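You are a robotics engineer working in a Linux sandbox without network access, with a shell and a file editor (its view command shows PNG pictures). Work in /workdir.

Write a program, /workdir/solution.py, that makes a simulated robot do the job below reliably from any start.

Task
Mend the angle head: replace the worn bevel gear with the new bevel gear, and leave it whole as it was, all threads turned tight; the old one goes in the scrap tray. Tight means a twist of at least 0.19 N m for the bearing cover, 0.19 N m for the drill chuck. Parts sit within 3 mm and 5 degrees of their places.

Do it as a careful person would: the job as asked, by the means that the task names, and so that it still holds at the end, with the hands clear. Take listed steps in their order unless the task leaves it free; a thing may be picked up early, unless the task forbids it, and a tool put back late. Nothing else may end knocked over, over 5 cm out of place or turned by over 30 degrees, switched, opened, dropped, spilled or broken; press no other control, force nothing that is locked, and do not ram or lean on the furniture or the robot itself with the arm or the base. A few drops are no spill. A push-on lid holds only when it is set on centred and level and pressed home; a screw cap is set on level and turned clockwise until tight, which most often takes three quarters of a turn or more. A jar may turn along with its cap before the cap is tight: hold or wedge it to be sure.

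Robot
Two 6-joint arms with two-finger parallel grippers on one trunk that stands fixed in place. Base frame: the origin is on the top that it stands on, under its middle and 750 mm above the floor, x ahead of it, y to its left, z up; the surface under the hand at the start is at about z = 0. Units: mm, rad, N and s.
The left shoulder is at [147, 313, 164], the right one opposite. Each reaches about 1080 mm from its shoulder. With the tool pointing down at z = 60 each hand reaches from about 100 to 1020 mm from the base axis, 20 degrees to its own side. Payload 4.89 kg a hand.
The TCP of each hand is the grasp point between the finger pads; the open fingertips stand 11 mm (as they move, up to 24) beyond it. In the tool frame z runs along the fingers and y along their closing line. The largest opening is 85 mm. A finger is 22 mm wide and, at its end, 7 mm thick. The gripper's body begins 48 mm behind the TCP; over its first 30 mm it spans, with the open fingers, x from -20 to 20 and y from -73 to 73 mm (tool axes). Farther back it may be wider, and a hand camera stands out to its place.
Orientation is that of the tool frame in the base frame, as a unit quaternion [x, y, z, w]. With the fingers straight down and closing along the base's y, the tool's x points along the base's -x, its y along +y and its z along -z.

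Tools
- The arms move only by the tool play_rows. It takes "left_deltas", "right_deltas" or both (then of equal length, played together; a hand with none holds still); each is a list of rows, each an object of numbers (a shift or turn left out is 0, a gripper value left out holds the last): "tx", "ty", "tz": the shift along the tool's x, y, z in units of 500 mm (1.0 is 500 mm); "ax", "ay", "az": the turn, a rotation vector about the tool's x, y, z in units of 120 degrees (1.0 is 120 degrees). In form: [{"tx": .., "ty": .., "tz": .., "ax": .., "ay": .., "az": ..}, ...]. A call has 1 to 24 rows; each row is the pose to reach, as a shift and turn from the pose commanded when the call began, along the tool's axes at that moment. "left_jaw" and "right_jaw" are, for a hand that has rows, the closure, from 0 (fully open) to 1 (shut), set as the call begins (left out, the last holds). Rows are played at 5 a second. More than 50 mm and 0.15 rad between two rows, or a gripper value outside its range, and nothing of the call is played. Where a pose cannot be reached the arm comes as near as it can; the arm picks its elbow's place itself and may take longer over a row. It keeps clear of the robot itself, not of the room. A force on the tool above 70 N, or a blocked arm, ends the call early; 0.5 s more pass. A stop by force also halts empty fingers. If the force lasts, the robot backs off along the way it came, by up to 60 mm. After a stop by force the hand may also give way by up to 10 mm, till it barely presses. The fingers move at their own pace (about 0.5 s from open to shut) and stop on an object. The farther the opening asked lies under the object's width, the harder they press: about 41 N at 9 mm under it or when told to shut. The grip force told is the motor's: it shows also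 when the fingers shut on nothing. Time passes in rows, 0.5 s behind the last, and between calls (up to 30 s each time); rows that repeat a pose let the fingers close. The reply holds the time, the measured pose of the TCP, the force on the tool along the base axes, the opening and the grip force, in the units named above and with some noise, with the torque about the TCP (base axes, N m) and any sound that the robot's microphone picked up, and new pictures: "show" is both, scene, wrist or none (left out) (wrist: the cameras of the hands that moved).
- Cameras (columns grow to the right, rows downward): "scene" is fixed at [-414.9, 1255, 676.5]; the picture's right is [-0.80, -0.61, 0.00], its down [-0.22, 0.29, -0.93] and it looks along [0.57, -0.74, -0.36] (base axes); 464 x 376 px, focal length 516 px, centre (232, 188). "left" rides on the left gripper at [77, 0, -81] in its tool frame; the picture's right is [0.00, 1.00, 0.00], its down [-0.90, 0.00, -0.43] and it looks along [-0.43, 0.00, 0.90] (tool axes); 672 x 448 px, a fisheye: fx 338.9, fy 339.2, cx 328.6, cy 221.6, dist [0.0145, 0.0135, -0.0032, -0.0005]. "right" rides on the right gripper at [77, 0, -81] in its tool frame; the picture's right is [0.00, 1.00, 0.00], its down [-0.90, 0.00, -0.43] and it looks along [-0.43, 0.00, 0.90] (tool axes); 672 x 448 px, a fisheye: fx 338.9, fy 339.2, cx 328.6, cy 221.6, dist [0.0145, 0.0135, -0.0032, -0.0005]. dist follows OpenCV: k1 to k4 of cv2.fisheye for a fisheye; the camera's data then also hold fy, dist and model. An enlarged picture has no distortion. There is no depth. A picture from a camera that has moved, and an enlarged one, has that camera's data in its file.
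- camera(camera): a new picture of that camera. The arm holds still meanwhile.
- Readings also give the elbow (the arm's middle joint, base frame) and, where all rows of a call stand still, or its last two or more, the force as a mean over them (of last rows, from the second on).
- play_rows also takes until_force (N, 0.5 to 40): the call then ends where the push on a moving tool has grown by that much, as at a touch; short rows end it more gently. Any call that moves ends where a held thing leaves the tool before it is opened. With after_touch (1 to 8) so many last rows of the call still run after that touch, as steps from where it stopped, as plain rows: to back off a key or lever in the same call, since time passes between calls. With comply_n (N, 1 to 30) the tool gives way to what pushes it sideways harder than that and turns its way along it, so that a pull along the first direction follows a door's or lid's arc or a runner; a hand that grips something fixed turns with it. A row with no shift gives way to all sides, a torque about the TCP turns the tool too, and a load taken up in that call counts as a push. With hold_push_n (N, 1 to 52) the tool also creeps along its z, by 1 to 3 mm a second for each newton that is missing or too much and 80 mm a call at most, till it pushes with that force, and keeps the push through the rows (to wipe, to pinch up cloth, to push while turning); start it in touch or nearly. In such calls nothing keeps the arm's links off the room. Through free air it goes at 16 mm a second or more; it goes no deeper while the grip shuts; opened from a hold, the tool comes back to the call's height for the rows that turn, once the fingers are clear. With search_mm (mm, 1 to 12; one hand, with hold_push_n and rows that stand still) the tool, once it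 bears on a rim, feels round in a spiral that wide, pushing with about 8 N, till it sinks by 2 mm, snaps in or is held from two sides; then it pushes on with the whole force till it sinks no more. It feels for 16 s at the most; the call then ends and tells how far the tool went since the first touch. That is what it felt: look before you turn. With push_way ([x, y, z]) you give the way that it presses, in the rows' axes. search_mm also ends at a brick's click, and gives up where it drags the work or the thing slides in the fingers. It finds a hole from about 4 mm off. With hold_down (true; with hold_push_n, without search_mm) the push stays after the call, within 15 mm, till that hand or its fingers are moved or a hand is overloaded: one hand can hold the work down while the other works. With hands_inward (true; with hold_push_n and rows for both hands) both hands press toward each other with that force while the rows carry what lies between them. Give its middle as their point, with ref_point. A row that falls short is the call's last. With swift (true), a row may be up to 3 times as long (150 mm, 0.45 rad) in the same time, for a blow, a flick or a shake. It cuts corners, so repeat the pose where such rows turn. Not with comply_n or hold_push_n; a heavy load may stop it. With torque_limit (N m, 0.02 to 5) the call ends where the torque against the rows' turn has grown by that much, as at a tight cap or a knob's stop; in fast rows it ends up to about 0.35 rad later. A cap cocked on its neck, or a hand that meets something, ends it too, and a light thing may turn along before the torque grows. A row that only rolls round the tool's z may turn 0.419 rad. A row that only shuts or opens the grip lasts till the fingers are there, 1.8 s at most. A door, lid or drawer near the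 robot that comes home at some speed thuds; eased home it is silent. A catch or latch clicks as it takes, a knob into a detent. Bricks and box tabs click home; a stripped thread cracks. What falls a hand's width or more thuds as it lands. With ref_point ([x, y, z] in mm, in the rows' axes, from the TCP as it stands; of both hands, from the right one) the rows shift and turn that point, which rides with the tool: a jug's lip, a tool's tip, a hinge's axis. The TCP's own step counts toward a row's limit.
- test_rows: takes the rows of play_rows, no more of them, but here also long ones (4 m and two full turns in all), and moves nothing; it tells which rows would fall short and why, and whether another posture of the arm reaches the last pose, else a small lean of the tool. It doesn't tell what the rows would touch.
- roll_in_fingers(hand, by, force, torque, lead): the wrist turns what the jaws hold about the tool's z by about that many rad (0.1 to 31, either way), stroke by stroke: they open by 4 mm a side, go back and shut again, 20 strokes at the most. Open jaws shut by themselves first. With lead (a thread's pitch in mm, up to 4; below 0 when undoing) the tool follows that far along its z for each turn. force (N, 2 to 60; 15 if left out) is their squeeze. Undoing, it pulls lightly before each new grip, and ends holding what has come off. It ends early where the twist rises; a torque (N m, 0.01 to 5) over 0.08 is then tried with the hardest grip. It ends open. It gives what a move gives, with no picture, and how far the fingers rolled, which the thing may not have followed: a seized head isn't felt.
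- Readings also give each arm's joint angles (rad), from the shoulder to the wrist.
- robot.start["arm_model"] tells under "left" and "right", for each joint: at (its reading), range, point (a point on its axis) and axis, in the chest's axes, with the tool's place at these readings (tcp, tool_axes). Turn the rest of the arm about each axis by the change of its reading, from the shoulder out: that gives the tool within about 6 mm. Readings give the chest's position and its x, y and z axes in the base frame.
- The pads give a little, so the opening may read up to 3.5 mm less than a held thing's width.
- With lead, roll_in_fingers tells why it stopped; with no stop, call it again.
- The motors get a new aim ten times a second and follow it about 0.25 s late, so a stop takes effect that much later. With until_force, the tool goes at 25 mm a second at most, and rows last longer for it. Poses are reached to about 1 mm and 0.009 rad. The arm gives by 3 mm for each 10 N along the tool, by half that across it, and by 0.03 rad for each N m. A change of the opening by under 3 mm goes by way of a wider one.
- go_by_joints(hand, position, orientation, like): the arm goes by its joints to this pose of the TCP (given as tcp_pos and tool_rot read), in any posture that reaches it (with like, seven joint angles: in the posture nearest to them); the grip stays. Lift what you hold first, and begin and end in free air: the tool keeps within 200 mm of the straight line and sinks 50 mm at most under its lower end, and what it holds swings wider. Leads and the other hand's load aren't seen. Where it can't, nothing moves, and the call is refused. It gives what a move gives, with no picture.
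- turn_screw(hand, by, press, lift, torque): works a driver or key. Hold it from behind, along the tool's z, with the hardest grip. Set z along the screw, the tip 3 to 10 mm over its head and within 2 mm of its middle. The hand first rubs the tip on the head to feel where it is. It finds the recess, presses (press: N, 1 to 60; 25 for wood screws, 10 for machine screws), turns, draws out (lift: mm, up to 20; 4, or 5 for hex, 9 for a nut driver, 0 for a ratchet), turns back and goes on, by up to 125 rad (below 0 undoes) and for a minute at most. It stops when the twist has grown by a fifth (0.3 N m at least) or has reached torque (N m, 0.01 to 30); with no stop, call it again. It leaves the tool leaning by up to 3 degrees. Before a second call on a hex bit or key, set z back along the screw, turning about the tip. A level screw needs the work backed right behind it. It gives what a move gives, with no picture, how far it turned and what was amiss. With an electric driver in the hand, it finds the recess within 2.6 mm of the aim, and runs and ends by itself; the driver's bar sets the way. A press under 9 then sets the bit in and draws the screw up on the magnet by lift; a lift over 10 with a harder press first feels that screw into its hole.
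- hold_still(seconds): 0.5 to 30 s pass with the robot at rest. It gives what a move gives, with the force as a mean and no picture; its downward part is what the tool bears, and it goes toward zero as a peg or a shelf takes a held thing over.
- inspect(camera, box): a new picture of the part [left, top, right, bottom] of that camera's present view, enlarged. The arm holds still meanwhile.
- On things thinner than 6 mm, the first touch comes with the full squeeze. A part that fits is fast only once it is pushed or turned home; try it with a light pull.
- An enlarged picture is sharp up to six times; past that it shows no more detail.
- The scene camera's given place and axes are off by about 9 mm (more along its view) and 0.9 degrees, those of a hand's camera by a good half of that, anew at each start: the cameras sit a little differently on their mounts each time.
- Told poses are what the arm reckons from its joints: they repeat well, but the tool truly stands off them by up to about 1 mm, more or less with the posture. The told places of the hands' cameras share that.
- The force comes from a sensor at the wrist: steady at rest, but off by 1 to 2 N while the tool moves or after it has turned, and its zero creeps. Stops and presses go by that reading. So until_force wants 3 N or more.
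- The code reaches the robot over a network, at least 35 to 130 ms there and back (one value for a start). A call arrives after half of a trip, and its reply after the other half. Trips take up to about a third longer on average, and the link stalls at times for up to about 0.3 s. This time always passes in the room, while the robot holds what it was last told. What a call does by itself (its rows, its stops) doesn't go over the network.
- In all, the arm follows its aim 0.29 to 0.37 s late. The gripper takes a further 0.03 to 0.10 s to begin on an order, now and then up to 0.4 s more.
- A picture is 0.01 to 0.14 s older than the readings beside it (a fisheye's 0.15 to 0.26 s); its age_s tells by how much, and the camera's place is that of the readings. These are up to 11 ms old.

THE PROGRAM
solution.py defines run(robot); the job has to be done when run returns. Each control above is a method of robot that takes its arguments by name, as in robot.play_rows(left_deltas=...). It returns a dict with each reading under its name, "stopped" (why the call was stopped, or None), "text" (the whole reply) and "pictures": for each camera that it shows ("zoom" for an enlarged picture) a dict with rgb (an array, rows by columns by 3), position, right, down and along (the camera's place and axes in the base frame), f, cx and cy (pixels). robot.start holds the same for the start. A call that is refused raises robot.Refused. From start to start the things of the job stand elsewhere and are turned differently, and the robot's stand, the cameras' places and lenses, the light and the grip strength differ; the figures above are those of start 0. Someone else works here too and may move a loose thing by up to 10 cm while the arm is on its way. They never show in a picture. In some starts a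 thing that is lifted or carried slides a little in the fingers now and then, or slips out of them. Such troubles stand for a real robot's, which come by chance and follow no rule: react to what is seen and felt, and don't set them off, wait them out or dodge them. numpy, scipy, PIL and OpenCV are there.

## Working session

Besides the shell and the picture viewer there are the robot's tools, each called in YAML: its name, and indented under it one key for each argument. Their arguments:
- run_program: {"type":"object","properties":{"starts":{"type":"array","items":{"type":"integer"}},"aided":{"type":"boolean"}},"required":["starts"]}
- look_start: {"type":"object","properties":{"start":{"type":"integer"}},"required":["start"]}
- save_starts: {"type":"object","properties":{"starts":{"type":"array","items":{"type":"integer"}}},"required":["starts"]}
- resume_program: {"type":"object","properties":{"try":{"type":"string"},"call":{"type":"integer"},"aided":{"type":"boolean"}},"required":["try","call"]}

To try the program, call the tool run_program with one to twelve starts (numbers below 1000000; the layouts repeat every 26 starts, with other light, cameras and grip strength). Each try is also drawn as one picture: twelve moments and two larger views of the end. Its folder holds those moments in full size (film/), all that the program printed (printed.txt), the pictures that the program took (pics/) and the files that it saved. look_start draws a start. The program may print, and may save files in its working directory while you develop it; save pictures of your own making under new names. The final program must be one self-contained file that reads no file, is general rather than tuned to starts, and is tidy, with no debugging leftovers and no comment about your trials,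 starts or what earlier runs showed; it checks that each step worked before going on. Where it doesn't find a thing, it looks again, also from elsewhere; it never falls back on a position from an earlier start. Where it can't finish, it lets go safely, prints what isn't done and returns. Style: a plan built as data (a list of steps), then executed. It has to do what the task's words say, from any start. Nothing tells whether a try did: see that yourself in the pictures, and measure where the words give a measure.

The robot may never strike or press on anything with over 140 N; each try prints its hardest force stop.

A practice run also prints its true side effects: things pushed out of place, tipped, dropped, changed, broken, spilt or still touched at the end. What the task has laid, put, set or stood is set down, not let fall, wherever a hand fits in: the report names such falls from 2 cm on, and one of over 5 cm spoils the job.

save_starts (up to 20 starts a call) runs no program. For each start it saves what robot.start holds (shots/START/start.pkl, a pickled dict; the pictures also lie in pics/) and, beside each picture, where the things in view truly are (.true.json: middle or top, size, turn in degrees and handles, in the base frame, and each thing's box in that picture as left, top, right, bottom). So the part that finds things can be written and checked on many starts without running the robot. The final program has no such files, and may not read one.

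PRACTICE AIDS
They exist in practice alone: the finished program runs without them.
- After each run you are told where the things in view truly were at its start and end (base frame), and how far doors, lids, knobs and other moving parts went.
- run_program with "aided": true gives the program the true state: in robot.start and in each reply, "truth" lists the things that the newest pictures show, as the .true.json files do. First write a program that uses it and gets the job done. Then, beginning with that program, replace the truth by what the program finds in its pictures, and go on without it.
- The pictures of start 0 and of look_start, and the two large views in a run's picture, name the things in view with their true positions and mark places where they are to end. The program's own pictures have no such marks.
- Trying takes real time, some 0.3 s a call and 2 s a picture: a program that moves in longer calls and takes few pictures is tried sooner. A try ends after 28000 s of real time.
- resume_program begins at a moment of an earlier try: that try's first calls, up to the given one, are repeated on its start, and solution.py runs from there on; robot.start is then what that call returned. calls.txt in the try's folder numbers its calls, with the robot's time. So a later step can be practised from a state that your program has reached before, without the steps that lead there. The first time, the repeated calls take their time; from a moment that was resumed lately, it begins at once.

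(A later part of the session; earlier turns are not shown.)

```bash
cd /workdir; sed -n 520,1000p solution.py
```

```text
            yield pose, score - doubt - 0.01 * moved

    sliding = np.diag([0.5, 0.5, 0.5, 0.002, 0.01, 0])
    sliding[5, :3] = 2 * expected[2, :3]
    fits = list(tries(0, sliding, doubt=0))
    for angle in (-0.2, 0.2):
        if best(fits)[1] < 0.8:
            fits += tries(angle, np.diag([3, 1, 3, 0.005, 0.1, 0]), doubt=0.2)
    return best(fits)


def leaning(shape, spot, angle, heading, floor=0.0):
    """A part on the floor with its middle over the spot and its axis leaning toward the heading."""
    pose = turn(z=heading) @ turn(y=angle) @ shift(*-shape.middle)
    return shift(*spot[:2], floor - carry(pose, shape.skin)[:, 2].min()) @ pose


def headings_for(angle, count):
    """So many ways for a part to lean by this angle, or one if its axis is upright."""
    return np.arange(count if math.sin(angle) > 0.1 else 1) * math.tau / count


def squared(part, pose):
    """The same pose of a round part, with its y level and the bearing's upper face as its top."""
    middle, axis = carry(pose, part.shape.middle), pose[:3, 2]
    if part is BEARING and axis[2] < 0:
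        axis = -axis
    return (shift(*middle) @ turn(z=math.atan2(axis[1], axis[0]))
            @ turn(y=math.acos(np.clip(axis[2], -1, 1))) @ shift(*-part.shape.middle))


def heading_of(pose):
    """Where a squared pose leans to."""
    return math.atan2(-pose[0, 1], pose[1, 1])


def locate(part, shape, views, guess, floor):
    """A loose part's pose in enlarged views (the nearest last), however it lies, and the score."""
    near, spot = views[-1], carry(guess, shape.middle)

    def matches(angle, count):
        """The likeliest few of so many rough poses at this lean."""
        found = [near.match(shape, leaning(shape, spot, angle, heading, floor), 45)
                 for heading in headings_for(angle, count)]
        found.sort(key=lambda match: -match[1])
        return [pose for pose, merit, _ in found[:count // 5] if merit > 0.1]

    def resting(start):
        """Fit on the floor: only the place and the heading are free."""
        ways = np.zeros((3, 6))
        ways[:2, :3], ways[2, 3:] = 5 * start[:2, :3], 0.2 * start[2, :3]
        pose, score = best_fit(shape, [near], [start], ways)
        others = [best_fit(shape, [view], [pose], ways / 4) for view in views[:-1]]
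        return pose, min([score] + [s + 0.1 * (2.5 - gap(p[:3, 3], pose[:3, 3])) for p, s in others])

    def propped(start):
        """Fit at any lean and height, which is less likely; and on the floor again from there."""
        pose, score = best_fit(shape, views, [start], np.diag([5, 5, 5, 0.2, 0.2, 0]))
        pose = squared(part, pose)
        lift = carry(pose, shape.skin)[:, 2].min() - floor
        rest = part.nearest_rest(lean(pose))
        level = leaning(shape, carry(pose, shape.middle), rest, heading_of(pose), floor)
        return best([(pose, score - 0.05 - max(-0.02 * lift, min(0.015 * lift, 0.15))),
                     resting(near.match(shape, level, 10)[0])])

    if lean(guess) < 0.02 and guess[2, 3] < floor + 6:
        fits = [resting(near.match(shape, leaning(shape, spot, 0, 0, floor), 45)[0])]
    else:
        fits = [propped(near.match(shape, guess, 45)[0])]
    if best(fits)[1] < 0.9:
        fits += [resting(pose) for angle in part.rests for pose in matches(angle, 32)]
        starts = [pose for pose, _ in sorted(fits, key=lambda found: -found[1])[:3]]
        starts += [pose for angle in (0.45, 0.9, 1.4, 2.7) for pose in matches(angle, 12)]
        fits += map(propped, starts)
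    return best(fits)


# ---------------------------------------------------------------------------- the bench

CELL = 3.0
CORNER = np.array([-150.0, -450.0])
HEADINGS = np.arange(24) * math.tau / 24
ATTITUDES = list(itertools.product(HEADINGS, (0, 0.3, -0.3, 0.6, -0.6), (0, 0.3, -0.3)))
GRID = CORNER + CELL * np.stack(np.mgrid[:300, :450], -1)
SNUG, ROOMY = 68, 130            # bare bench round a part: to stand it there, and to turn it over


def layer(z):
    return np.dstack([GRID, np.full(GRID.shape[:2], float(z))])


def away(point):
    """Each cell's distance from a point."""
    return np.linalg.norm(GRID - np.asarray(point)[:2], axis=-1)


def cell_of(points):
    index = np.rint((np.asarray(points)[..., :2] - CORNER) / CELL).astype(int)
    return np.clip(index[..., 0], 0, GRID.shape[0] - 1), np.clip(index[..., 1], 0, GRID.shape[1] - 1)


def room(free):
    """Each cell's distance from the nearest cell that isn't free."""
    return CELL * cv2.distanceTransform(free.astype(np.uint8), cv2.DIST_L2, 5)


def blurred(plan, radius):
    return cv2.GaussianBlur(plan, (0, 0), radius / CELL)


def largest(mask):
    labels, count = ndimage.label(mask)
    return labels == 1 + np.bincount(labels.ravel())[1:].argmax() if count else mask


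def main_patch(mask, radius):
    """The largest stretch of the mask in which a disc of this radius can move about."""
    return room(~largest(room(mask) > radius)) < radius + CELL


def bare_bench(view):
    """The cells that a view shows as grey and smooth."""
    level = view.sample(view.level, layer(0))
    rough = cv2.morphologyEx(level, cv2.MORPH_GRADIENT, np.ones((3, 3))).mean(-1)
    return ((view.sample(view.clear, layer(0)) > 0.99) & (np.ptp(level, axis=-1) < 0.22)
            & (rough < 0.1) & (level.mean(-1) > -0.8))


def paint(plan, points, value):
    """Fill in the plan under a solid with these corners."""
    corners = np.column_stack(cell_of(points)[::-1]).astype(np.int32)
    return cv2.fillConvexPoly(plan, cv2.convexHull(corners), value)


def footprint(points):
    return paint(np.zeros(GRID.shape[:2]), points, 1) > 0


def head_heights(offsets, heading):
    """The height of the emptied head and its stand at these offsets from the spindle."""
    along, aside = np.moveaxis(offsets @ turn(z=heading)[:2, :2], -1, 0)
    blocks = [top * ((back < along) & (along < front) & (np.abs(aside) < half_width))
              for back, front, half_width, top in HEAD_BLOCKS]
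    drums = [top * (np.hypot(along, aside) < radius) for radius, top in HEAD_DRUMS]
    return np.max(blocks + drums, axis=0)


class Bench:
    """What stands where, as plans seen from above."""

    def __init__(self):
        self.axis = None                 # of the spindle
        self.tray = self.plate = self.clutter = np.zeros(GRID.shape[:2], bool)
        self.poses = {}                  # where each part was last known to be
        self.on_thread = {CHUCK, COVER}  # the parts that can be turned, but not lifted
        mast = np.where(np.abs(GRID[..., 1]) < 35, 4 * (35 - GRID[..., 0]), 0)
        self.robot = np.max([mast, 130 * (away((0, 0)) < 70), 240 * (away(LEFT_BASE) < 80)], axis=0)
        self.fixed = self.robot

    @staticmethod
    def guess_axis(views):
        """Where a black chuck stands over a blue cover on a green plate, in all of the views."""
        stack = [("black", CHUCK.seat + 15, 12), ("blue", COVER.seat, 25), ("green", 6, 50)]
        score = np.prod([blurred(view.sample(view.shares[colour] * view.clear, layer(z)), radius)
                         for view in views for colour, z, radius in stack], axis=0)
        if score.max() ** (1 / (3 * len(views))) < 0.12:
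            raise Setback("the angle head isn't to be seen")
        return GRID.reshape(-1, 2)[score.argmax()]

    def chart(self, views, axis):
        """Enter the head, and whatever else keeps the bench from being bare in all of the views."""
        green, near = views[-1].sample(views[-1].shares["green"], layer(8)), away(axis) < 130
        heading = max(np.arange(0, math.tau, 0.02),
                      key=lambda h: green[near] @ (head_heights(GRID[near] - axis, h) > 0))
        head = head_heights(GRID - axis, heading)
        self.axis, self.plate = axis, head >= PLATE_TOP
        closed_head = np.where(away(axis) < 20, CHUCK.seat + CHUCK.shape.height, head)
        bulk, eye = np.dstack([GRID, closed_head])[head > 0], views[-1].pose[:3, 3]
        covered = footprint(np.r_[bulk, eye + (bulk - eye) * eye[2] / (eye[2] - bulk[:, 2:])])
        parts = [footprint(carry(pose, part.shape.skin)) for part, pose in self.poses.items()]
        known = room(~np.any([covered, self.tray, *parts], axis=0)) < 20
        bare = np.any([main_patch(bare_bench(view) | known, 8) for view in views], axis=0)
        beyond = room(~ndimage.binary_fill_holes(main_patch(bare, 24)))
        by_robot = (room(self.robot <= 0) < 50) & (GRID[..., 0] > -50)
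        self.clutter = ~ndimage.binary_fill_holes((room(beyond < 32) > 32) | by_robot)
        # Beyond the head stand cards that lean away from the robot: they rise with depth, and their
        # sides are steep. What stands on the right arm's own side is passed over at a safe height.
        depth = CELL * np.cumsum(self.clutter & (GRID[..., 0] > GRID[self.plate][:, 0].max()), axis=0)
        cards = np.minimum(2 * ndimage.maximum_filter1d(depth, 31, axis=1), 290)
        self.fixed = np.max([self.robot, head, cards * (cards > 45),
                             self.clutter * np.where(GRID[..., 1] < 0, 135, 60)], axis=0)

    def find_tray(self, view):
        """Enter the red tray if the view shows all of it."""
        rim, foot = (view.sample(view.shares["red"], layer(z)) > 0.4 for z in (TRAY_RIM, 2))
        cells = GRID[largest(room(ndimage.binary_fill_holes(rim & foot)) > CELL)]
        if len(cells) * CELL ** 2 > 5000:
            middle, size, angle = cv2.minAreaRect(cells.astype(np.float32))
            if 80 < min(size) and 110 < max(size) < 150:
                self.tray = footprint(cv2.boxPoints((middle, np.add(size, 2 * CELL), angle)))
                return True
        return False

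    def sightings(self, view, part, least=0.003):
        """Places where a wide view shows a patch of the part's colour and size, likeliest first."""
        shape = part.shape
        share = view.sample(view.shares[shape.colour] * view.clear, layer(min(shape.height, 20)))
        if part is BEARING:
            steel = view.sample(view.shares["steel"] * view.clear, layer(20)) * (room(self.tray) > 9)
            share = np.where(room(~self.tray) < 15, steel, share)
        score = blurred(share, 0.5 * shape.radius) - 1.3 * blurred(share, 1.4 * shape.radius)
        peaks = ((score == ndimage.maximum_filter(score, 13)) & (score > least)
                 & (room(self.clutter) < 15) & (self.robot <= 0))
        if part in self.poses:
            score = score / (1 + away(self.poses[part][:2, 3]) / 200)
        return list(GRID[peaks][np.argsort(-score[peaks])])

    def follow_moves(self, view):
        """Shift each loose part that a wide view shows to have gone to a place near by."""
        for part, pose in self.poses.items():
            in_sight = view.sample(view.clear, carry(pose, part.shape.bands)).min() > 0.99
            if in_sight and not self.on_spindle(part):
                middle, spots = carry(pose, part.shape.middle)[:2], self.sightings(view, part, 0.08)
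                spot = min(spots, key=lambda s: gap(s, middle), default=middle)
                if 15 < gap(spot, middle) < 130:
                    self.poses[part] = shift(*(spot - middle)) @ pose

    def floor(self, spot):
        return TRAY_FLOOR if self.tray[cell_of(spot)] else PLATE_TOP * self.plate[cell_of(spot)]

    def on_spindle(self, part):
        pose = self.poses.get(part)
        return (pose is not None and gap(pose[:2, 3], self.axis) < 4 and lean(pose) < 0.15
                and 30 < pose[2, 3] < SPINDLE_TOP)

    def seated(self, part, height):
        return self.on_spindle(part) and abs(self.poses[part][2, 3] - height) < 2.5

    def set_on_thread(self, part, height):
        self.on_thread.add(part)
        self.poses[part] = shift(*self.axis, np.clip(height, part.seat, part.seat + part.thread))

    def has_room_for(self, part, pose):
        """A part can't lie inside of what stands on the bench; the clutter's edge is a rough one."""
        middle = carry(pose, part.shape.middle)
        lowest = ndimage.minimum_filter(self.fixed, 3)[cell_of(middle)]
        return middle[2] > lowest or 0 < room(self.clutter)[cell_of(middle)] < 20

    def in_tray(self, part):
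        middle = carry(self.poses[part], part.shape.middle)
        return room(self.tray)[cell_of(middle)] > 15 and middle[2] < TRAY_RIM

    def heights(self, without=None):
        """The height of everything but one part."""
        bands = [band for part, pose in self.poses.items() if part is not without
                 for band in carry(pose, part.shape.bands)]
        parts = np.zeros(GRID.shape[:2])
        for band in sorted(bands, key=lambda points: points[:, 2].max()):
            paint(parts, band, band[:, 2].max())
        tray = np.where(room(self.tray) > 9, TRAY_FLOOR, (TRAY_RIM + 1) * self.tray)
        return np.max([self.fixed, parts, tray], axis=0)

    def free_spots(self, part, need, count):
        """Spots with so much bare bench round them, or else the most, the handiest first."""
        space = room((self.heights(part) <= 0) & (away(LEFT_BASE) > 110) & (away((0, 0)) > 110))
        cost = (away(self.axis) + 12 * np.maximum(need - space, 0)
                + 4 * np.maximum(np.abs(GRID[..., 0] - self.axis[0] - 25) - 65, 0))
        cost[(away(SHOULDER) > 850) | (away(SHOULDER) < 400) | (space < 40)] = np.inf
        return spread_out(cost, count, 45)

    def moves_to_open(self, part, pose):
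        """Shifts that bring a part in this pose to the bare bench without turning it."""
        foot = [*carry(pose, part.shape.middle)[:2], carry(pose, part.shape.skin)[:, 2].min()]
        return [shift(*spot) @ inverse(shift(*foot)) for spot in self.free_spots(part, ROOMY, 4)]

    def neighbours(self, part):
        """The parts on the bench that lie within a finger's breadth or two of it, nearest first."""
        distance = room(~footprint(carry(self.poses[part], part.shape.skin)))
        gaps = {other: distance[cell_of(carry(pose, other.shape.skin))].min()
                for other, pose in self.poses.items()
                if other is not part and not self.on_spindle(other) and not self.in_tray(other)}
        return [other for other in sorted(gaps, key=gaps.get) if gaps[other] < 35]

    def ways_out(self, part):
        """Short shifts over the bench, first those that give the part the most room on the way."""
        points = carry(self.poses[part], part.shape.skin)
        space = room(self.heights(part) <= points[:, 2].min() + 3)
        ways = [carry(turn(z=heading), (30, 0, 0)) for heading in HEADINGS]
        ways.sort(key=lambda way: -sum(np.sqrt(space[cell_of(points + share * way)]).sum()
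                                       for share in (0.25, 0.5, 0.75, 1)))
        return [shift(*way) for way in ways[:6]]

    def tray_spots(self, part):
        space = room(self.tray & (self.heights(part) < 10))
        return spread_out(np.where(space > 22, -space, np.inf), 7, 14)


def spread_out(cost, count, distance):
    spots = []
    while len(spots) < count and np.isfinite(cost.min()):
        spots.append(GRID.reshape(-1, 2)[cost.argmin()])
        cost = np.where(away(spots[-1]) < distance, np.inf, cost)
    return spots


class Obstacles:
    """Tests poses of the hand against a plan of heights, and against the grips that have failed."""

    def __init__(self, heights, failed=()):
        self.failed = failed
        barred = 98 * (away(LEFT_BASE) < 95)     # the controller keeps the hand out of here
        heights = np.maximum(heights, barred).astype(np.float32)
        self.tight, self.loose, self.wide = (cv2.dilate(heights, disc(size)) for size in (3, 9, 17))

    def headroom(self, poses, opening, load=np.zeros((0, 3))):
        """For each pose, the least height of the arm and its load over what is next to them, and
        over what is a little farther off; minus infinity where the arm can't take the pose."""
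        headroom = np.full((2, len(poses)), -np.inf)
        possible = np.flatnonzero(Posture.of(poses).possible)
        skin = np.r_[hand_skin(round(opening)), load]
        for first in range(0, len(possible), 100):
            chunk = possible[first:first + 100]
            hands = skin @ poses[chunk, :3, :3].transpose(0, 2, 1) + poses[chunk, None, :3, 3]
            links, cells = Posture.of(poses[chunk]).skin(), cell_of(hands)
            of_hand = [(hands[..., 2] - plan[cells]).min(1) for plan in (self.tight, self.loose)]
            headroom[:, chunk] = np.minimum(of_hand, (links[..., 2] - self.wide[cell_of(links)]).min(1))
        return headroom

    def finger_room(self, hands, width, opening):
        """The headroom of fingers that shut from the opening to this width."""
        tips = fingertip(opening)
        pads = itertools.product((-PAD, 0, PAD), (-width / 2 - 3, width / 2 + 3), (tips, tips - 20))
        return self.headroom(hands @ shift(z=fingertip(width) - tips), opening, list(pads))

    def can_set_down(self, hand, opening):
        return self.headroom((shift(z=8) @ hand)[None], opening)[0, 0] > 0

    def route(self, start, goal, detour, opening, load):
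        """Poses that lead to the goal, so far to one side of the straight line and over all that is
        in the way; none if that can't be done. A load stays as low as it can."""
        path = np.r_[[start], between(start, goal, 7)]
        level = path[:, :3, 3] * (1, 1, 0)
        gone, to_go = (np.linalg.norm(level - level[end], axis=1) for end in (0, -1))
        aside = np.sign(detour) * np.minimum(np.minimum(gone, to_go), abs(detour))
        path[:, :3, 3] += aside[:, None] * np.cross((0, 0, 1), unit(level[-1] - level[0]))
        margin = 14 if len(load) else 4
        if len(load):
            path[1:-1, 2, 3] = min(start[2, 3], goal[2, 3])
        for _ in range(4):
            ramped = (path[:, 2, 3] - 1.5 * np.abs(gone - gone[1:-1, None])).max(1)
            for i, height in enumerate(ramped, 1):
                path[i] = eased(shift(z=height - path[i, 2, 3]) @ path[i])
            tight, loose = self.headroom(path, opening, load)
            cramped = (gone < 30) & (loose[0] < margin) | (to_go < 30) & (loose[-1] < margin)
            lack = np.where(cramped, -tight, margin - loose)[1:]
            if lack.max() <= 0:
                return path[1:]
            if lack.max() > 160:
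                break
            path[1:-1, 2, 3] += np.where(lack > 0, lack + 2, 0)[:-1]
        return []

    def risk(self, route):
        """A route's length, counted for more where a load would fall far or onto something."""
        points = route[:, :3, 3]
        weights = points[:, 2] + 4 * self.wide[cell_of(points)]
        return np.linalg.norm(np.diff(points, axis=0), axis=1) @ weights[1:]

    def awkwardness(self, hands, rise=10.0):
        """What it costs to grip with the hand in each of these poses and then rise so far."""
        raised = Posture.of(shift(z=rise) @ hands)
        failures = sum((np.linalg.norm(hands[:, :3, 3] - failed[:3, 3], axis=1) < 20)
                       & (np.linalg.norm(hands[:, :3, :3] - failed[:3, :3], axis=(1, 2)) < 0.6)
                       for failed in self.failed)
        cost = (2 * np.arccos(np.minimum(-hands[:, 2, 2], 1)) + 2 * np.abs(hands[:, 2, 1]) + failures
                + 0.1 * np.abs(raised.roll) + 0.03 * np.maximum(raised.stretch - EASY_STRETCH, 0))
        return np.where(raised.possible & (failures < 2), cost, np.inf)

    def holds(self, grip, poses, opening, rise=10.0):
        """For each slant at which a part in one of these poses can be gripped and raised so far:
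        a cost and the best pose of the hand."""
        spins = np.array([turn(z=heading) for heading in HEADINGS])
        slanted = np.array([grip.hand(slant) for slant in grip.slants])
        hands = np.array(poses)[:, None, None] @ spins[:, None] @ slanted
        downward = (hands[..., 2, 2] < -0.3) & (np.abs(hands[..., 2, 1]) < 0.55)
        (ranks, _, slants), hands = np.nonzero(downward), hands[downward]
        tight, loose = self.finger_room(hands, grip.width, opening)
        cost = self.awkwardness(hands, rise) + 0.1 * ranks + 0.5 * (loose < 1)
        usable = np.flatnonzero((tight > 1) & (cost < np.inf))
        return {grip.slants[slants[i]]: (cost[i], hands[i])
                for i in usable[np.argsort(-cost[usable])]}

    def drag(self, shape, pose, pulls):
        """A pose with the shut fingers' lowest corner on top of a part, and the first free pull."""
        points = carry(pose, shape.fine_skin)
        top = points[points[:, 2] > points[:, 2].max() - 1].mean(0)
        centred = np.array([stance(top, heading, tilt) @ turn(x=cant)
                            @ shift(-PAD * np.sign(tilt), -6 * np.sign(cant), -fingertip(0))
                            for heading, tilt, cant in ATTITUDES])
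        for lead, pull in itertools.product((0, 0.15, 0.3), pulls):
            hands = shift(*lead * pull[:3, 3]) @ centred
            clear = np.minimum(*(self.headroom(poses, 0)[0] for poses in (hands, pull @ hands))) > 3
            cost = np.where(clear, self.awkwardness(hands), np.inf)
            if cost.min() < np.inf:
                return hands[cost.argmin()], pull
        raise Setback("the fingers can't get at the part")

    def pinches(self, shape, pose):
        """Ways to nip a part from any side at all, the handiest first: the hand's pose, the
        part's width between the fingers, and their opening."""
        middle, options = carry(pose, shape.middle), []
        for heading, tilt, cant in ATTITUDES:
            hand = eased(stance(middle, heading_of(pose) + heading, tilt) @ turn(x=cant))
            points = carry(inverse(hand) @ pose, shape.fine_skin)
            sides = points[:, 1].min(), points[:, 1].max()
            one, other = (points[np.abs(points[:, 1] - side) < 0.8] for side in sides)
            width = sides[1] - sides[0]
            skew = gap(one.mean(0)[::2], other.mean(0)[::2]) / width
            depth = max(one[:, 2].min(), other[:, 2].min()) + 8 - fingertip(width)
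            for aside in (0, -7, 7):
                x = (one[:, 0].mean() + other[:, 0].mean()) / 2 + aside
                on_pads = all(np.abs(patch[:, 0] - x).min() < PAD - 4 for patch in (one, other))
                if skew < 0.6 and on_pads:
                    nip = hand @ shift(x, sum(sides) / 2, depth)
                    cost = 3 * skew + 0.1 * abs(aside) + self.awkwardness(nip[None])[0]
                    options += [(cost, nip, width, width + 16), (cost + 0.8, nip, width, width + 8)]
        for cost, hand, width, opening in sorted(options, key=lambda option: option[0]):
            if cost < np.inf and self.finger_room(hand[None], width, opening)[0] > 1:
                yield hand, width, opening


# ---------------------------------------------------------------------------- moving

class Arm:
    """The right arm and its camera. Rows count from the commanded pose, so that is kept as aim."""

    def __init__(self, robot):
        self.robot, self.readings = robot, dict(robot.start)
        self.aim = self.pose
        self.lens = robot.start["pictures"]["right"]
        self.mount, self.grey = np.eye(4), np.full(3, 128.0)
        self.camera = inverse(self.pose) @ self.view(self.lens).told

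    @property
    def pose(self):
        return frame(Rotation.from_quat(self.readings["right_tool_rot"]).as_matrix(),
                     self.readings["right_tcp_pos"])

    @property
    def opening(self):
        return float(np.clip(self.readings["right_width"], 0, 85))

    @property
    def grips(self):
        return self.readings["right_grip_force"] > 6

    @property
    def down(self):
        """Straight down, in the axes of the rows."""
        return (-self.aim[2, :3]).tolist()

    def twist(self, axis):
        """Hold still and read the torque on the hand round an upright axis, in N m."""
        self.play([self.aim] * 3)
        x, y = (self.pose[:2, 3] - axis) / 1000
        force = self.readings["right_force"]
        return self.readings["right_ft_torque"][2] + x * force[1] - y * force[0]

    def call(self, name, **arguments):
        try:
            reply = getattr(self.robot, name)(**arguments)
        except self.robot.Refused as refusal:
            raise Setback(f"{name} was refused: {refusal}") from None
        self.readings.update(reply)
        return reply

    def view(self, picture):
        view = View(picture, self.mount, self.grey)
        for box in finger_boxes(self.opening) + [PALM]:
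            view.hide(carry(self.pose, list(itertools.product(*np.add(box, (-0.7, 0.7))))))
        return view
```

```bash
cd /workdir; sed -n 1000,1400p solution.py
```

```text
        return view

    def look(self, balance=False):
        """A wide view; with balance, its middle is taken to show mostly bare bench."""
        picture = self.call("camera", camera="right")["pictures"]["right"]
        if balance:
            self.grey = np.median(picture["rgb"][100:330, 200:450].reshape(-1, 3), axis=0)
        return self.view(picture)

    def zoom(self, point, radius, part):
        """An enlarged view of what lies within the radius of a point."""
        camera = self.pose @ self.camera @ self.mount
        distance = gap(point, camera[:3, 3])
        size = np.array(self.lens["rgb"].shape[1::-1])
        half = int(np.clip(radius * self.lens["f"] / distance, 40, 200))
        middle = np.clip(project(self.lens, camera, point), half, size - half).astype(int)
        box = [int(edge) for edge in (*(middle - half), *(middle + half))]
        view = self.view(self.call("inspect", camera="right", box=box)["pictures"]["zoom"])
        if part in (WORN_GEAR, NEW_GEAR):
            view.fill_teeth(part.shape.colour, distance)
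        return view

    def rows(self, poses):
        rows, swing = [], np.zeros(3)
        for pose in poses:
            step = inverse(self.aim) @ pose
            short_way = rotvec(step)
            long_way = short_way - math.tau * unit(short_way)
            swing = short_way if gap(short_way, swing) <= gap(long_way, swing) else long_way
            numbers = np.r_[step[:3, 3] / 500, swing / math.radians(120)]
            rows.append(dict(zip(("tx", "ty", "tz", "ax", "ay", "az"), numbers.round(7).tolist())))
        return rows

    def allows(self, poses):
        """Whether the arm gets through these poses without meeting the robot itself."""
        some = [poses[i] for i in np.unique(np.linspace(0, len(poses) - 1, 16).round().astype(int))]
        return "fall short" not in self.call("test_rows", right_deltas=self.rows(some))["text"]

    def play(self, poses, opening=None, **options):
        """One call's worth of poses. Tells whether a limit given in the options ended it."""
        if opening is not None:
            options["right_jaw"] = float(np.clip(1 - opening / 85, 0, 1))
        reply = self.call("play_rows", right_deltas=self.rows(poses), **options)
        stopped, short = reply["stopped"] or "", "out of reach" in reply["text"]
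        if "commanded pose" in stopped or short or "hold_push_n" in options:
            self.aim = self.pose
        elif stopped:
            self.aim = shift(z=self.pose[2, 3] - poses[-1][2, 3]) @ poses[-1]
        else:
            self.aim = poses[-1]
        if short or (stopped and "asked" not in stopped and "search_mm" not in options):
            raise Setback(stopped or "the arm fell short")
        return bool(stopped)

    def move(self, *goals, stride=40, **options):
        """Go straight through one pose after the other, so many mm a row at most."""
        path = [pose for a, b in zip((self.aim, *goals), goals) for pose in between(a, b, stride)]
        poses, last = [], self.aim
        for pose, after in zip(path, path[1:]):
            if gap(last[:3, 3], after[:3, 3]) > stride or gap(last[:3, :3], after[:3, :3]) > 0.18:
                poses.append(last := pose)
        poses.append(path[-1])
        batch = 12 if max(gap(pose[:3, :3], self.aim[:3, :3]) for pose in poses) > 1.9 else 24
        return any(self.play(poses[i:i + batch], **options) for i in range(0, len(poses), batch))

    def feel(self, rise, force):
        """Go up or down slowly; tells whether something stood against it."""
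        return self.move(shift(z=rise) @ self.aim, stride=4 if abs(rise) > 30 else 2, until_force=force)

    def jaws(self, opening, rows=1):
        self.play([self.aim] * rows, opening)

    def trust_readings(self, share):
        """In free air, take part of the difference between aim and reading as the aim's error."""
        error = inverse(self.aim) @ self.pose
        if np.linalg.norm(error[:3, 3]) > 3:
            share = 1
        self.aim = self.aim @ nudge(share * np.r_[error[:3, 3], rotvec(error)])

    def line_up(self, goal):
        """Go to a pose near by, as exactly as the arm can."""
        for _ in range(4):
            self.play([*between(self.aim, goal, 15), goal])
            if gap(self.pose[:2, 3], goal[:2, 3]) < 0.4:
                break
            self.trust_readings(0.5)


def fold_left_arm(arm):
    """Tuck the left arm up and swing it back, which turns its shoulder away from the work."""
    model = arm.robot.start["arm_model"]["left"]
    now, back = arm.readings["left_joint angles"][0], 2.2
    for swing in np.linspace(now, back, 1 + math.ceil(abs(back - now) / 1.3)):
        angles = [float(swing), -0.55, 0.0, 1.65, 1.1, math.pi / 2, 0.0]
        pose = shift(*arm.readings["chest position"])
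        for axis, point, was, angle in zip(model["axis"], model["point"], model["at"], angles):
            pose = pose @ about(point, turn(*np.multiply(axis, angle - was)))
        pose = pose @ frame(np.transpose(model["tool_axes"]), model["tcp"])
        arm.call("go_by_joints", hand="left", position=pose[:3, 3].tolist(), like=angles,
                 orientation=Rotation.from_matrix(pose[:3, :3]).as_quat().tolist())
    if abs(arm.readings["left_joint angles"][0] - back) > 0.2:
        raise Setback("the left arm didn't swing back")


class Turning:
    """Turns a threaded part stroke by stroke: grip, swing round the spindle, open, swing back."""

    TWIST, LEAST_TWIST = 0.3, 0.25       # N m to tighten with, and to accept; the task asks for 0.19

    def __init__(self, arm, bench, part, hand, first, last):
        self.arm, self.bench, self.part = arm, bench, part
        self.hand, self.width = hand, part.grips[0].width
        self.first, self.middle, self.last, self.span = first, (first + last) / 2, last, last - first
        self.rate = 0.41 if hand[2, 2] < -0.9999 else 0.14
        self.feed = part.pitch * self.span / math.tau
        self.most_strokes = math.ceil((part.thread + 2.5 * part.pitch) / self.feed)

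    def stance(self, heading):
        return self.bench.poses[self.part] @ turn(z=heading) @ self.hand

    def held(self):
        """The pose that the part would have if it were fixed in the hand."""
        return self.arm.pose @ inverse(self.hand)

    def heading(self, pose):
        return self.middle + wrap(math.atan2(pose[1, 0], pose[0, 0]) - self.middle)

    def swing(self, start, angle, rise=0.0, rate=None):
        shares = np.linspace(0, 1, 1 + math.ceil(abs(angle) / (rate or self.rate)))
        return [start @ inverse(self.hand) @ shift(z=s * rise) @ turn(z=s * angle) @ self.hand
                for s in shares]

    def regrip(self, heading, squeeze):
        arm, now = self.arm, self.heading(self.arm.aim @ inverse(self.hand))
        arm.jaws(self.width + 9)
        arm.play(self.swing(self.stance(now), heading - now))
        arm.trust_readings(0.5)
        arm.jaws(self.width - squeeze)
        if abs(arm.opening - self.width) > 3:
            raise Setback(f"the fingers didn't close on the {self.part.name}")

    def stroke(self, poses, **options):
        """Turn the part, which pulls the hand round its true axis, and enter where that leaves it.
        Tells whether a limit given in the options ended the stroke."""
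        bench, part, before = self.bench, self.part, self.held()
        stopped, after = self.arm.play(poses, **options), self.held()
        angle = self.heading(after) - self.heading(before)
        if not stopped and abs(angle) > 0.5:
            spin = (after @ inverse(before))[:2, :2]
            centre = np.linalg.solve(np.eye(2) - spin, after[:2, 3] - spin @ before[:2, 3])
            bench.axis = bench.axis + 0.4 * np.clip(centre - bench.axis, -2, 2)
        bench.set_on_thread(part, bench.poses[part][2, 3] + part.pitch * angle / math.tau)
        return stopped

    def undo(self):
        """Unscrew till the part follows a light pull, and leave it resting on the spindle."""
        arm, bench, part, pull = self.arm, self.bench, self.part, 3.5
        for count in range(self.most_strokes):
            self.regrip(self.first, squeeze=8 if count else 12)
            height = self.held()[2, 3]
            if count == 0:
                self.stroke(self.swing(arm.aim, 0.1, rate=0.025))
            poses = self.swing(arm.aim, self.span - 0.1 * (count == 0), self.feed)
            self.stroke(poses[1:] + [shift(z=pull) @ poses[-1]] * 3)
            if self.held()[2, 3] - height > self.feed + 0.65 * pull:
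                bench.poses[part] = shift(*bench.axis, part.seat + part.thread)
                bench.on_thread.remove(part)
                arm.move(shift(z=-pull) @ arm.aim)
                arm.jaws(self.width + 16)
                return
        raise Setback(f"the {part.name} doesn't come off its thread")

    def do_up(self):
        """Run the part down with a light grip, then tighten it with a firm one, at another place
        of its rim if the pads slide. Gives the twist that it stands without turning."""
        arm = self.arm
        for count in range(self.most_strokes):
            self.regrip(self.last, squeeze=4.5)
            if not self.stroke(self.swing(arm.aim, -self.span, -self.feed - 1)[1:], torque_limit=0.2):
                continue
            self.regrip(self.middle + 0.07 + 0.1 * (count % 4), squeeze=12)
            slack = arm.twist(self.bench.axis)
            if self.stroke(self.swing(arm.aim, -0.44, rate=0.02)[1:], torque_limit=self.TWIST):
                twist = abs(arm.twist(self.bench.axis) - slack)
                if twist >= self.LEAST_TWIST:
                    arm.jaws(self.width + 16)
                    return twist
        raise Setback(f"the {self.part.name} doesn't get tight")


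# ---------------------------------------------------------------------------- the job

OVERVIEWS = [stance((310, y, z), math.pi, -0.44) for y, z in ((170, 380), (40, 390), (290, 350))]
LOOKOUTS = [stance((140, 200, 330), math.pi, -0.3), stance((380, 150, 380), 0, 0.1)]
LOOKING_OPENING = 60
HOVER = 64                       # height of empty fingertips, to pass over loose parts
SEEN, SURE = 0.6, 0.8            # scores from which a fit is believed, and no better one sought


@dataclass
class Hold:
    part: Part
    width: float
    opening: float               # of the fingers before and after
    pose: np.ndarray             # of the part in the tool's frame
    start: np.ndarray            # of the hand where it picks the part up
    goal: np.ndarray             # of the part where it is to go

    @property
    def end(self):
        """The pose of the hand that puts the part at its goal."""
        return self.goal @ inverse(self.pose)


class Job:
    def __init__(self, robot):
        self.arm, self.bench = Arm(robot), Bench()
        self.hold = None
        self.failed = []             # poses of the hand at which a part couldn't be taken
        self.wide_views, self.far_view = [], None

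    # ---- getting about

    def load(self):
        return carry(self.hold.pose, self.hold.part.shape.skin) if self.hold else np.zeros((0, 3))

    def heights(self):
        return self.bench.heights(self.hold and self.hold.part)

    def above(self, hand):
        """The pose over this one from which the hand can move off sideways. Should a part drop
        out of the fingers onto the bench, they pass over it."""
        beneath = min(150, self.heights()[away(hand[:3, 3]) < 35].max())
        tips = carry(hand, hand_skin(40))[:, 2].min()
        rise = max(HOVER, beneath + 10) - tips
        if self.hold:
            rise = max(self.hold.part.shape.height + 4 - tips,
                       beneath + 20 - carry(hand, self.load())[:, 2].min())
        return eased(shift(z=max(0, rise)) @ hand)

    def rise(self):
        self.arm.move(self.above(self.arm.aim), stride=15)

    def travel(self, goal, opening=None):
        """Go to a pose in free air; a load goes by the safest way."""
        arm, obstacles = self.arm, Obstacles(self.heights())
        width = arm.opening if opening is None else opening
        routes = filter(len, (obstacles.route(arm.aim, goal, detour, width, self.load())
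                              for detour in (0, 35, -35, 70, -70, 120, -120)))
        for route in sorted(routes, key=obstacles.risk) if self.hold else routes:
            if arm.allows(route):
                arm.move(*route, stride=30 if self.hold else 45, opening=opening)
                arm.trust_readings(0.4)
                return
        raise Setback("there is no clear way for the hand")

    # ---- looking

    def look_round(self, overview=OVERVIEWS[0]):
        """From above, bring the places of the tray and of the loose parts up to date."""
        if gap(self.arm.aim, overview) > 5:
            self.travel(overview, LOOKING_OPENING)
        view, bench = self.arm.look(), self.bench
        bench.find_tray(view)
        bench.follow_moves(view)
        return view

    def measure(self, part, guess, far=False):
        """Look closely at where a part is thought to be. Gives its pose and the fit's score."""
        bench, middle = self.bench, carry(guess, part.shape.middle)
        view = self.arm.zoom(middle, 65, part)
        views = [view] if far or self.far_view is None else [self.far_view, view]
        self.far_view = view if far else None
        pose, score = guess, 0.0
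        if gap(middle[:2], bench.axis) < 35:
            top = min(part.seat + part.shape.height, SPINDLE_TOP)
            if part is not CHUCK:
                view.hide(carry(shift(*bench.axis), Shape.rings([6, 6], [top, SPINDLE_TOP], 12)[0]))
            starts = [shift(*bench.axis, z) for z in np.arange(part.seat, SPINDLE_TOP, 4.5)]
            pose, score = best_fit(part.shape, [view], starts, np.diag([1, 1, 3, 0.02, 0.02, 0]))
            score *= gap(pose[:2, 3], bench.axis) < 3.5
            pose = shift(*bench.axis, pose[2, 3])
        on_red = part is BEARING and bench.tray[cell_of(middle)]
        for shape in (part.shape, BEARING_RIM) if on_red else (part.shape,):
            if score < 0.7:
                loose, loose_score = locate(part, shape, views, guess, bench.floor(middle))
                if loose_score > score and bench.has_room_for(part, loose):
                    pose, score = loose, loose_score
        return pose, score

    def confirm(self, part):
        """From near by, see whether a part is where it is thought to be, and how exactly."""
        pose, score = self.measure(part, self.bench.poses[part])
        if score >= SEEN:
            self.bench.poses[part] = pose
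        return score >= SEEN

    def guesses(self, part):
        """Poses near which the part may be, from one viewpoint after the other."""
        bench, known = self.bench, self.bench.poses.get(part)
        for overview in OVERVIEWS + LOOKOUTS:
            spots = bench.sightings(self.look_round(overview), part)[:4]
            if known is not None and gap(known[:2, 3], bench.axis) < 60:
                yield shift(*bench.axis, part.seat + part.thread)
            elif known is not None:
                spots.insert(1, known[:2, 3])
            for spot in spots + bench.tray_spots(part)[:1]:
                yield leaning(part.shape, spot, 0, 0, bench.floor(spot))

    def find(self, part):
        """Find a part wherever it is, looking from several places if need be."""
        found, best_score = None, 0.0
        for guess in self.guesses(part):
            pose, score = self.measure(part, guess, far=True)
            if score > best_score:
                found, best_score = (pose, self.far_view), score
            if score >= (SEEN if gap(pose[:2, 3], self.bench.axis) < 1 else SURE):
                break
        if best_score < SEEN:
            raise Setback(f"the {part.name} isn't to be found")
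        self.bench.poses[part], self.far_view = found

    # ---- picking and placing

    def choose_hold(self, part, choices):
        """A hold that works both where the part is and at a goal; the choices are lists of
        goals, the most wanted first. Else one that gets the part out into the open, or None."""
        bench, pose = self.bench, self.bench.poses[part]
        obstacles = Obstacles(bench.heights(part), self.failed)

        def holds(grip, poses, opening):
            on_axis = gap(poses[0][:2, 3], bench.axis) < 10
            return obstacles.holds(grip, poses, opening, 8 + on_axis * (SPINDLE_TOP - poses[0][2, 3]))

        ways = [(grip, grip.width + slack) for grip in part.grips for slack in (18, 9)]
        at_start = [holds(grip, [pose], opening) for grip, opening in ways]
        for goals in filter(len, choices if any(at_start) else ()):
            for (grip, opening), here in zip(ways, at_start):
                if here and (grip is part.grips[0] or gap(goals[0][:2, 3], bench.axis) > 10):
                    there = holds(grip, goals, opening)
                    slants = here.keys() & there.keys()
                    if slants:
                        slant = min(slants, key=lambda s: here[s][0] + there[s][0])
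                        in_tool = inverse(grip.hand(slant))
                        return Hold(part, grip.width, opening, in_tool, here[slant][1],
                                    there[slant][1] @ in_tool)
        moves = bench.moves_to_open(part, pose)
        for hand, width, opening in obstacles.pinches(part.shape, pose):
            for move in moves:
                if obstacles.can_set_down(move @ hand, opening):
                    return Hold(part, width, opening, inverse(hand) @ pose, hand, move @ pose)
        return None

    def plan_hold(self, part, choices):
        """Choose a hold. Where there is none, make way for the next attempt."""
        hold = self.choose_hold(part, choices())
        if hold:
            return hold
        if not self.clear_neighbour(part) and not self.bench.on_spindle(part):
            self.draw_out(part)
        raise Setback(f"the fingers had no room to take the {part.name}")

    def clear_neighbour(self, part):
        """Stand a part that is next to this one farther off. Tells whether there was one."""
        for other in self.bench.neighbours(part):
            places = functools.partial(self.standing_places, other, ROOMY)
            if self.choose_hold(other, places()):
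                self.find(other)
                self.pick_up(other, places)
                self.put_down()
                return True
        return False

    def draw_out(self, part):
        """Rest the shut fingertips on a part and draw it toward the open."""
        arm, bench = self.arm, self.bench
        obstacles = Obstacles(bench.heights(part))
        hand, pull = obstacles.drag(part.shape, bench.poses[part], bench.ways_out(part))
        self.travel(self.above(hand), 0)
        if arm.move(shift(z=-8) @ hand, stride=2, until_force=4):
            arm.move(pull @ arm.aim, stride=3, hold_push_n=6, push_way=arm.down)
            bench.poses[part] = pull @ bench.poses[part]
        self.rise()

    def approach(self, part, choices):
        """Go over the part and plan the hold again on a close look, till the plan stands. If a close
        look has failed here before and the part was found here again, the look from afar will do."""
        hold = self.plan_hold(part, choices)
        again = any(gap(hand[:3, 3], hold.start[:3, 3]) < 20 for hand in self.failed)
        self.failed.append(hold.start)
        for _ in range(3):
            self.travel(self.above(hold.start), hold.opening)
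            if not self.confirm(part) and not again:
                raise Setback(f"the {part.name} is no longer where it was")
            planned, hold = self.failed.pop(), self.plan_hold(part, choices)
            self.failed.append(hold.start)
            if gap(planned, hold.start) < 10 and gap(planned[:3, :3], hold.start[:3, :3]) < 0.45:
                break
        self.travel(self.above(hold.start), hold.opening)
        return hold
```

```bash
cd /workdir; sed -n 1400,1751p solution.py
```

```text
    def pick_up(self, part, choices):
        """Take the part so that it can be brought to one of the goals that choices() gives."""
        arm, bench = self.arm, self.bench
        hold = self.approach(part, choices)
        if arm.move(hold.start, stride=4.5, until_force=8):
            raise Setback(f"the fingers met something on their way to the {part.name}")
        arm.jaws(hold.width - 12)
        if abs(arm.opening - hold.width) > 4.5:
            arm.jaws(hold.opening)
            raise Setback(f"the fingers didn't close on the {part.name}")
        self.hold = hold
        lift = SPINDLE_TOP + 6 - bench.poses[part][2, 3] if bench.on_spindle(part) else 8
        if arm.feel(lift, force=14):
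            self.let_go()
            if part.pitch and bench.on_spindle(part):
                bench.set_on_thread(part, bench.poses[part][2, 3])
            raise Setback(f"the {part.name} doesn't come free")
        self.failed.pop()
        self.rise()
        self.check_hold()

    def check_hold(self):
        arm = self.arm
        if not arm.grips:
            arm.call("hold_still", seconds=0.5)
        if not arm.grips or arm.opening < 4:
            name = self.hold.part.name
            self.let_go()
            raise Setback(f"the {name} slipped out of the fingers")

    def see_in_hand(self):
        """See how the part now sits in the fingers, for it may have slid or swung."""
        arm, hold, shape = self.arm, self.hold, self.hold.part.shape
        expected = arm.pose @ hold.pose
        pose, score = fit_held(shape, arm.zoom(carry(expected, shape.middle), 48, hold.part), expected)
        if score >= SEEN:
            hold.pose = inverse(arm.pose) @ pose
        return score >= SEEN

    def bring(self):
        """Carry the part over its goal. Tells whether it could be seen in the fingers there."""
        self.travel(self.above(self.hold.end))
        self.check_hold()
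        return self.see_in_hand()

    def let_go(self):
        hold, self.hold = self.hold, None
        self.bench.poses[hold.part] = squared(hold.part, self.arm.pose @ hold.pose)
        self.arm.jaws(hold.opening, rows=2)

    def set_down(self):
        """Lower the part till it bears on something, let go and rise."""
        lowest = carry(self.arm.pose, self.load())[:, 2].min()
        if not self.arm.feel(-max(lowest - 14, 1), force=5):
            self.arm.feel(-26, force=4)
        self.let_go()
        self.rise()

    def put_down(self):
        """Set the part at its goal on the bench or in the tray, and see how it lies there."""
        part = self.hold.part
        self.bring()
        self.arm.move(self.above(self.hold.end), stride=15)
        self.set_down()
        if not self.confirm(part):
            self.find(part)

    def slide_on(self):
        """Bring the part over the spindle, slide it down to its goal, let go and look."""
        arm, hold = self.arm, self.hold

        def excess():
            return (arm.pose @ hold.pose)[2, 3] - hold.goal[2, 3]

        if not self.bring():
            raise Setback(f"the {hold.part.name} sits badly in the fingers")
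        arm.line_up(shift(z=SPINDLE_TOP + 6 - hold.goal[2, 3]) @ hold.end)
        arm.feel(-excess() - 3, force=8)
        if excess() > 2.5:
            arm.play([arm.aim] * 3, hold_push_n=8, search_mm=4, push_way=arm.down)
            arm.feel(-max(excess(), 0) - 3, force=8)
        self.check_hold()
        if excess() > 4:
            raise Setback(f"the {hold.part.name} doesn't go down the spindle")
        self.let_go()
        self.rise()
        if not self.confirm(hold.part):
            self.find(hold.part)

    def standing_places(self, part, need=SNUG):
        """Goals on the bare bench: standing up if it can be done, else a step on the way there."""
        bench, now = self.bench, lean(self.bench.poses[part])
        yield [shift(*spot) for spot in bench.free_spots(part, need, 5)]
        spots = bench.free_spots(part, ROOMY, 4)
        yield [shift(*spot) for spot in spots]

        def lying(angle):
            return [leaning(part.shape, spot, angle, heading)
                    for spot in spots for heading in headings_for(angle, 12)]

        steps = list(np.arange(0.2, min(part.rights, now), 0.2))
        steps += [angle for angle in part.rests[1:] if angle < now - 0.5]
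        yield from map(lying, steps)
        obstacles = Obstacles(bench.heights(part))
        grip = part.grips[now > 2]
        onward = obstacles.holds(grip, lying(steps[-1] if steps else 0), grip.width + 18).keys()
        turned = lying(part.nearest_rest(now))
        promise = [len(onward & obstacles.holds(grip, [pose], grip.width + 18)) for pose in turned]
        yield from ([turned[i]] for i in np.argsort(promise)[::-1][:8])

    def stands_free(self, part):
        pose = self.bench.poses[part]
        return lean(pose) < 0.1 and pose[2, 3] < 2.5

    def stand_up(self, part):
        for _ in range(5):
            if self.stands_free(part):
                return
            self.pick_up(part, lambda: self.standing_places(part))
            self.put_down()
        raise Setback(f"the {part.name} won't stand on the bench")

    # ---- turning the threads

    def reach_for_thread(self, part):
        """Go over a part on the spindle. Gives the hand's pose in the part's frame and the
        headings between which the hand can swing round the spindle."""
        bench, grip = self.bench, part.grips[0]
        obstacles, seat = Obstacles(bench.heights(part)), shift(*bench.axis, part.seat)
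        x, y = bench.axis - SHOULDER[:2]
        headings = math.atan2(y, x) - 0.15 + np.arange(-math.tau, 0, 0.05)

        def swept(hand, angles):
            return np.array([seat @ turn(z=angle) @ hand for angle in angles])

        options = []
        for slant in range(0, 37, 6):
            hands = swept(grip.hand(slant), headings)
            clear = obstacles.headroom(hands, grip.width + 12)[0] > 1
            run = headings[largest(clear & Posture.of(shift(z=part.thread + 4) @ hands).possible)][:72]
            options.append((len(run) * (1 - slant / 60 if slant else 3), grip.hand(slant), list(run)))
        _, hand, run = max(options, key=lambda option: option[0])
        if len(run) > 10:
            self.travel(self.above(seat @ turn(z=np.mean(run)) @ hand), grip.width + 16)
        for _ in range(2):
            while len(run) > 10 and not self.arm.allows(swept(hand, run[len(run) // 2:])):
                run = run[:-3]
            run.reverse()
        if len(run) <= 10:
            raise Setback(f"the hand has no room to turn the {part.name}")
        return hand, run[1], run[-2]

    def turning(self, part):
        hand, first, last = self.reach_for_thread(part)
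        turning = Turning(self.arm, self.bench, part, hand, first, last)
        if self.arm.move(turning.stance((first + last) / 2), stride=4.5, until_force=8):
            raise Setback(f"the fingers met something on their way to the {part.name}")
        return turning

    # ---- the steps of the plan

    def make_room(self):
        """fold the left arm away"""
        fold_left_arm(self.arm)
        self.arm.move(shift(z=max(0, 400 - self.arm.aim[2, 3])) @ self.arm.aim)

    def survey(self):
        """look the bench over"""
        bench, self.wide_views = self.bench, []
        for overview in OVERVIEWS[1:]:
            self.travel(overview, 85)
            self.wide_views.append(self.arm.look(balance=not self.wide_views))
            bench.find_tray(self.wide_views[-1])
        axis = bench.guess_axis(self.wide_views)
        bench.poses = {CHUCK: shift(*axis, CHUCK.seat)}
        bench.chart(self.wide_views, axis)

    def find_spindle(self):
        """measure where the spindle stands"""
        arm, bench = self.arm, self.bench
        chuck, views = bench.poses[CHUCK], []
        over = self.above(stance((*bench.axis, SPINDLE_TOP), -1.6, 0))
        for pose in [OVERVIEWS[-1]] + [over @ turn(z=roll) for roll in (-2.4, -1.0, 0.4)]:
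            self.travel(pose, LOOKING_OPENING)
            views.append(arm.zoom(carry(chuck, (0, 0, 10)), 62, CHUCK))
        mount, chuck, score = calibrate(views, chuck)
        if score < 0.55:
            self.survey()
            raise Setback("the head's outline doesn't fit its pictures")
        arm.mount, axis = mount, chuck[:2, 3].copy()
        bench.poses = {part: shift(*axis, part.seat) for part in (WORN_GEAR, BEARING, COVER, CHUCK)}
        for view in self.wide_views:
            view.pose = view.told @ mount
        bench.chart(self.wide_views, axis)

    def have_ready(self, part):
        """find the {}"""
        self.find(part)
        self.bench.chart(self.wide_views, self.bench.axis)

    def take_off(self, part):
        """take the {} off and stand it aside"""
        if part in self.bench.on_thread:
            self.turning(part).undo()
            self.rise()
        self.find(part)
        self.stand_up(part)

    def scrap(self, part):
        """have the {} in the scrap tray"""
        bench = self.bench

        def in_tray():
            rest = part.nearest_rest(lean(bench.poses[part]))
            yield [leaning(part.shape, spot, rest, heading, TRAY_FLOOR)
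                   for spot in bench.tray_spots(part) for heading in headings_for(rest, 8)]
            yield from self.standing_places(part)

        if not any(bench.find_tray(self.look_round(overview)) for overview in OVERVIEWS):
            raise Setback("the scrap tray isn't to be seen")
        self.find(part)
        for _ in range(4):
            if bench.in_tray(part):
                return
            self.pick_up(part, in_tray)
            self.put_down()
            self.look_round()
        raise Setback(f"the {part.name} isn't in the tray")

    def put_on(self, part):
        """put the {} on the spindle"""
        bench, height = self.bench, part.seat + part.thread

        def places():
            if lean(bench.poses[part]) < 0.3:
                yield [shift(*bench.axis, height)]
            yield from self.standing_places(part)

        self.find(part)
        for _ in range(5):
            if bench.seated(part, height):
                if part.pitch:
                    bench.set_on_thread(part, height)
                return
            self.pick_up(part, places)
            if gap(self.hold.goal[:2, 3], bench.axis) < 10:
                self.slide_on()
            else:
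                self.put_down()
        raise Setback(f"the {part.name} doesn't sit in its place")

    def screw_tight(self, part):
        """screw the {} tight"""
        bench = self.bench
        if part not in bench.on_thread:
            self.put_on(part)
        twist = self.turning(part).do_up()
        self.rise()
        by_turns = bench.poses[part][2, 3]
        by_sight = bench.poses[part][2, 3] if self.confirm(part) else by_turns
        bench.set_on_thread(part, (by_turns + by_sight) / 2)
        if not bench.seated(part, part.seat):
            self.take_off(part)
            raise Setback(f"the {part.name} jammed before it was down")
        print(f"The {part.name} is tight at {twist:.2f} N m.")

    def withdraw(self):
        """take the hand clear"""
        self.travel(OVERVIEWS[0], LOOKING_OPENING)

    # ---- after a setback

    def carry_clear(self):
        """Bring what the hand holds over the bare bench, or else over where it came from."""
        arm, hold, obstacles = self.arm, self.hold, Obstacles(self.heights())
        arm.feel(self.above(arm.aim)[2, 3] - arm.aim[2, 3], force=14)
        self.rise()
        moves = self.bench.moves_to_open(hold.part, hold.start @ hold.pose)
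        moves = [move for move in moves if obstacles.can_set_down(move @ hold.start, hold.opening)]
        self.travel(self.above(moves[0] @ hold.start if moves else hold.start))

    def recover(self):
        """Get the hand empty and clear: what it still holds is set down, not dropped."""
        arm, self.far_view = self.arm, None
        if self.hold:
            try:
                if arm.grips:
                    self.carry_clear()
            finally:
                if arm.grips:
                    self.set_down()
                else:
                    self.let_go()
        else:
            arm.jaws(max(arm.opening, min(arm.opening + 9, LOOKING_OPENING)))
        arm.trust_readings(0.5)
        self.rise()


# ---------------------------------------------------------------------------- the plan

PLAN = [
    (Job.make_room,),
    (Job.survey,),
    (Job.find_spindle,),
    (Job.have_ready, NEW_GEAR),
    (Job.take_off, CHUCK),
    (Job.take_off, COVER),
    (Job.take_off, BEARING),
    (Job.scrap, WORN_GEAR),
    (Job.put_on, NEW_GEAR),
    (Job.put_on, BEARING),
    (Job.put_on, COVER),
    (Job.screw_tight, COVER),
    (Job.put_on, CHUCK),
    (Job.screw_tight, CHUCK),
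    (Job.scrap, WORN_GEAR),
    (Job.withdraw,),
]
ATTEMPTS = 8


def describe(step):
    action, *parts = step
    return action.__doc__.format(*(part.name for part in parts))


def attempt(job, step):
    """Do one step, starting it afresh after each setback. Tells whether it got done."""
    action, *parts = step
    for _ in range(ATTEMPTS):
        try:
            action(job, *parts)
            return True
        except Setback as setback:
            print(f"Setback in '{describe(step)}': {setback}")
        try:
            job.recover()
        except Setback as setback:
            print(f"Setback while getting clear: {setback}")
    return False


def run(robot):
    job = Job(robot)
    for index, step in enumerate(PLAN):
        if not attempt(job, step):
            attempt(job, PLAN[-1])
            print("Not done:", "; ".join(describe(left) for left in PLAN[index:-1]))
            return
    print("Done: the new gear is in, the head is closed tight and the worn gear is in the tray.")
```

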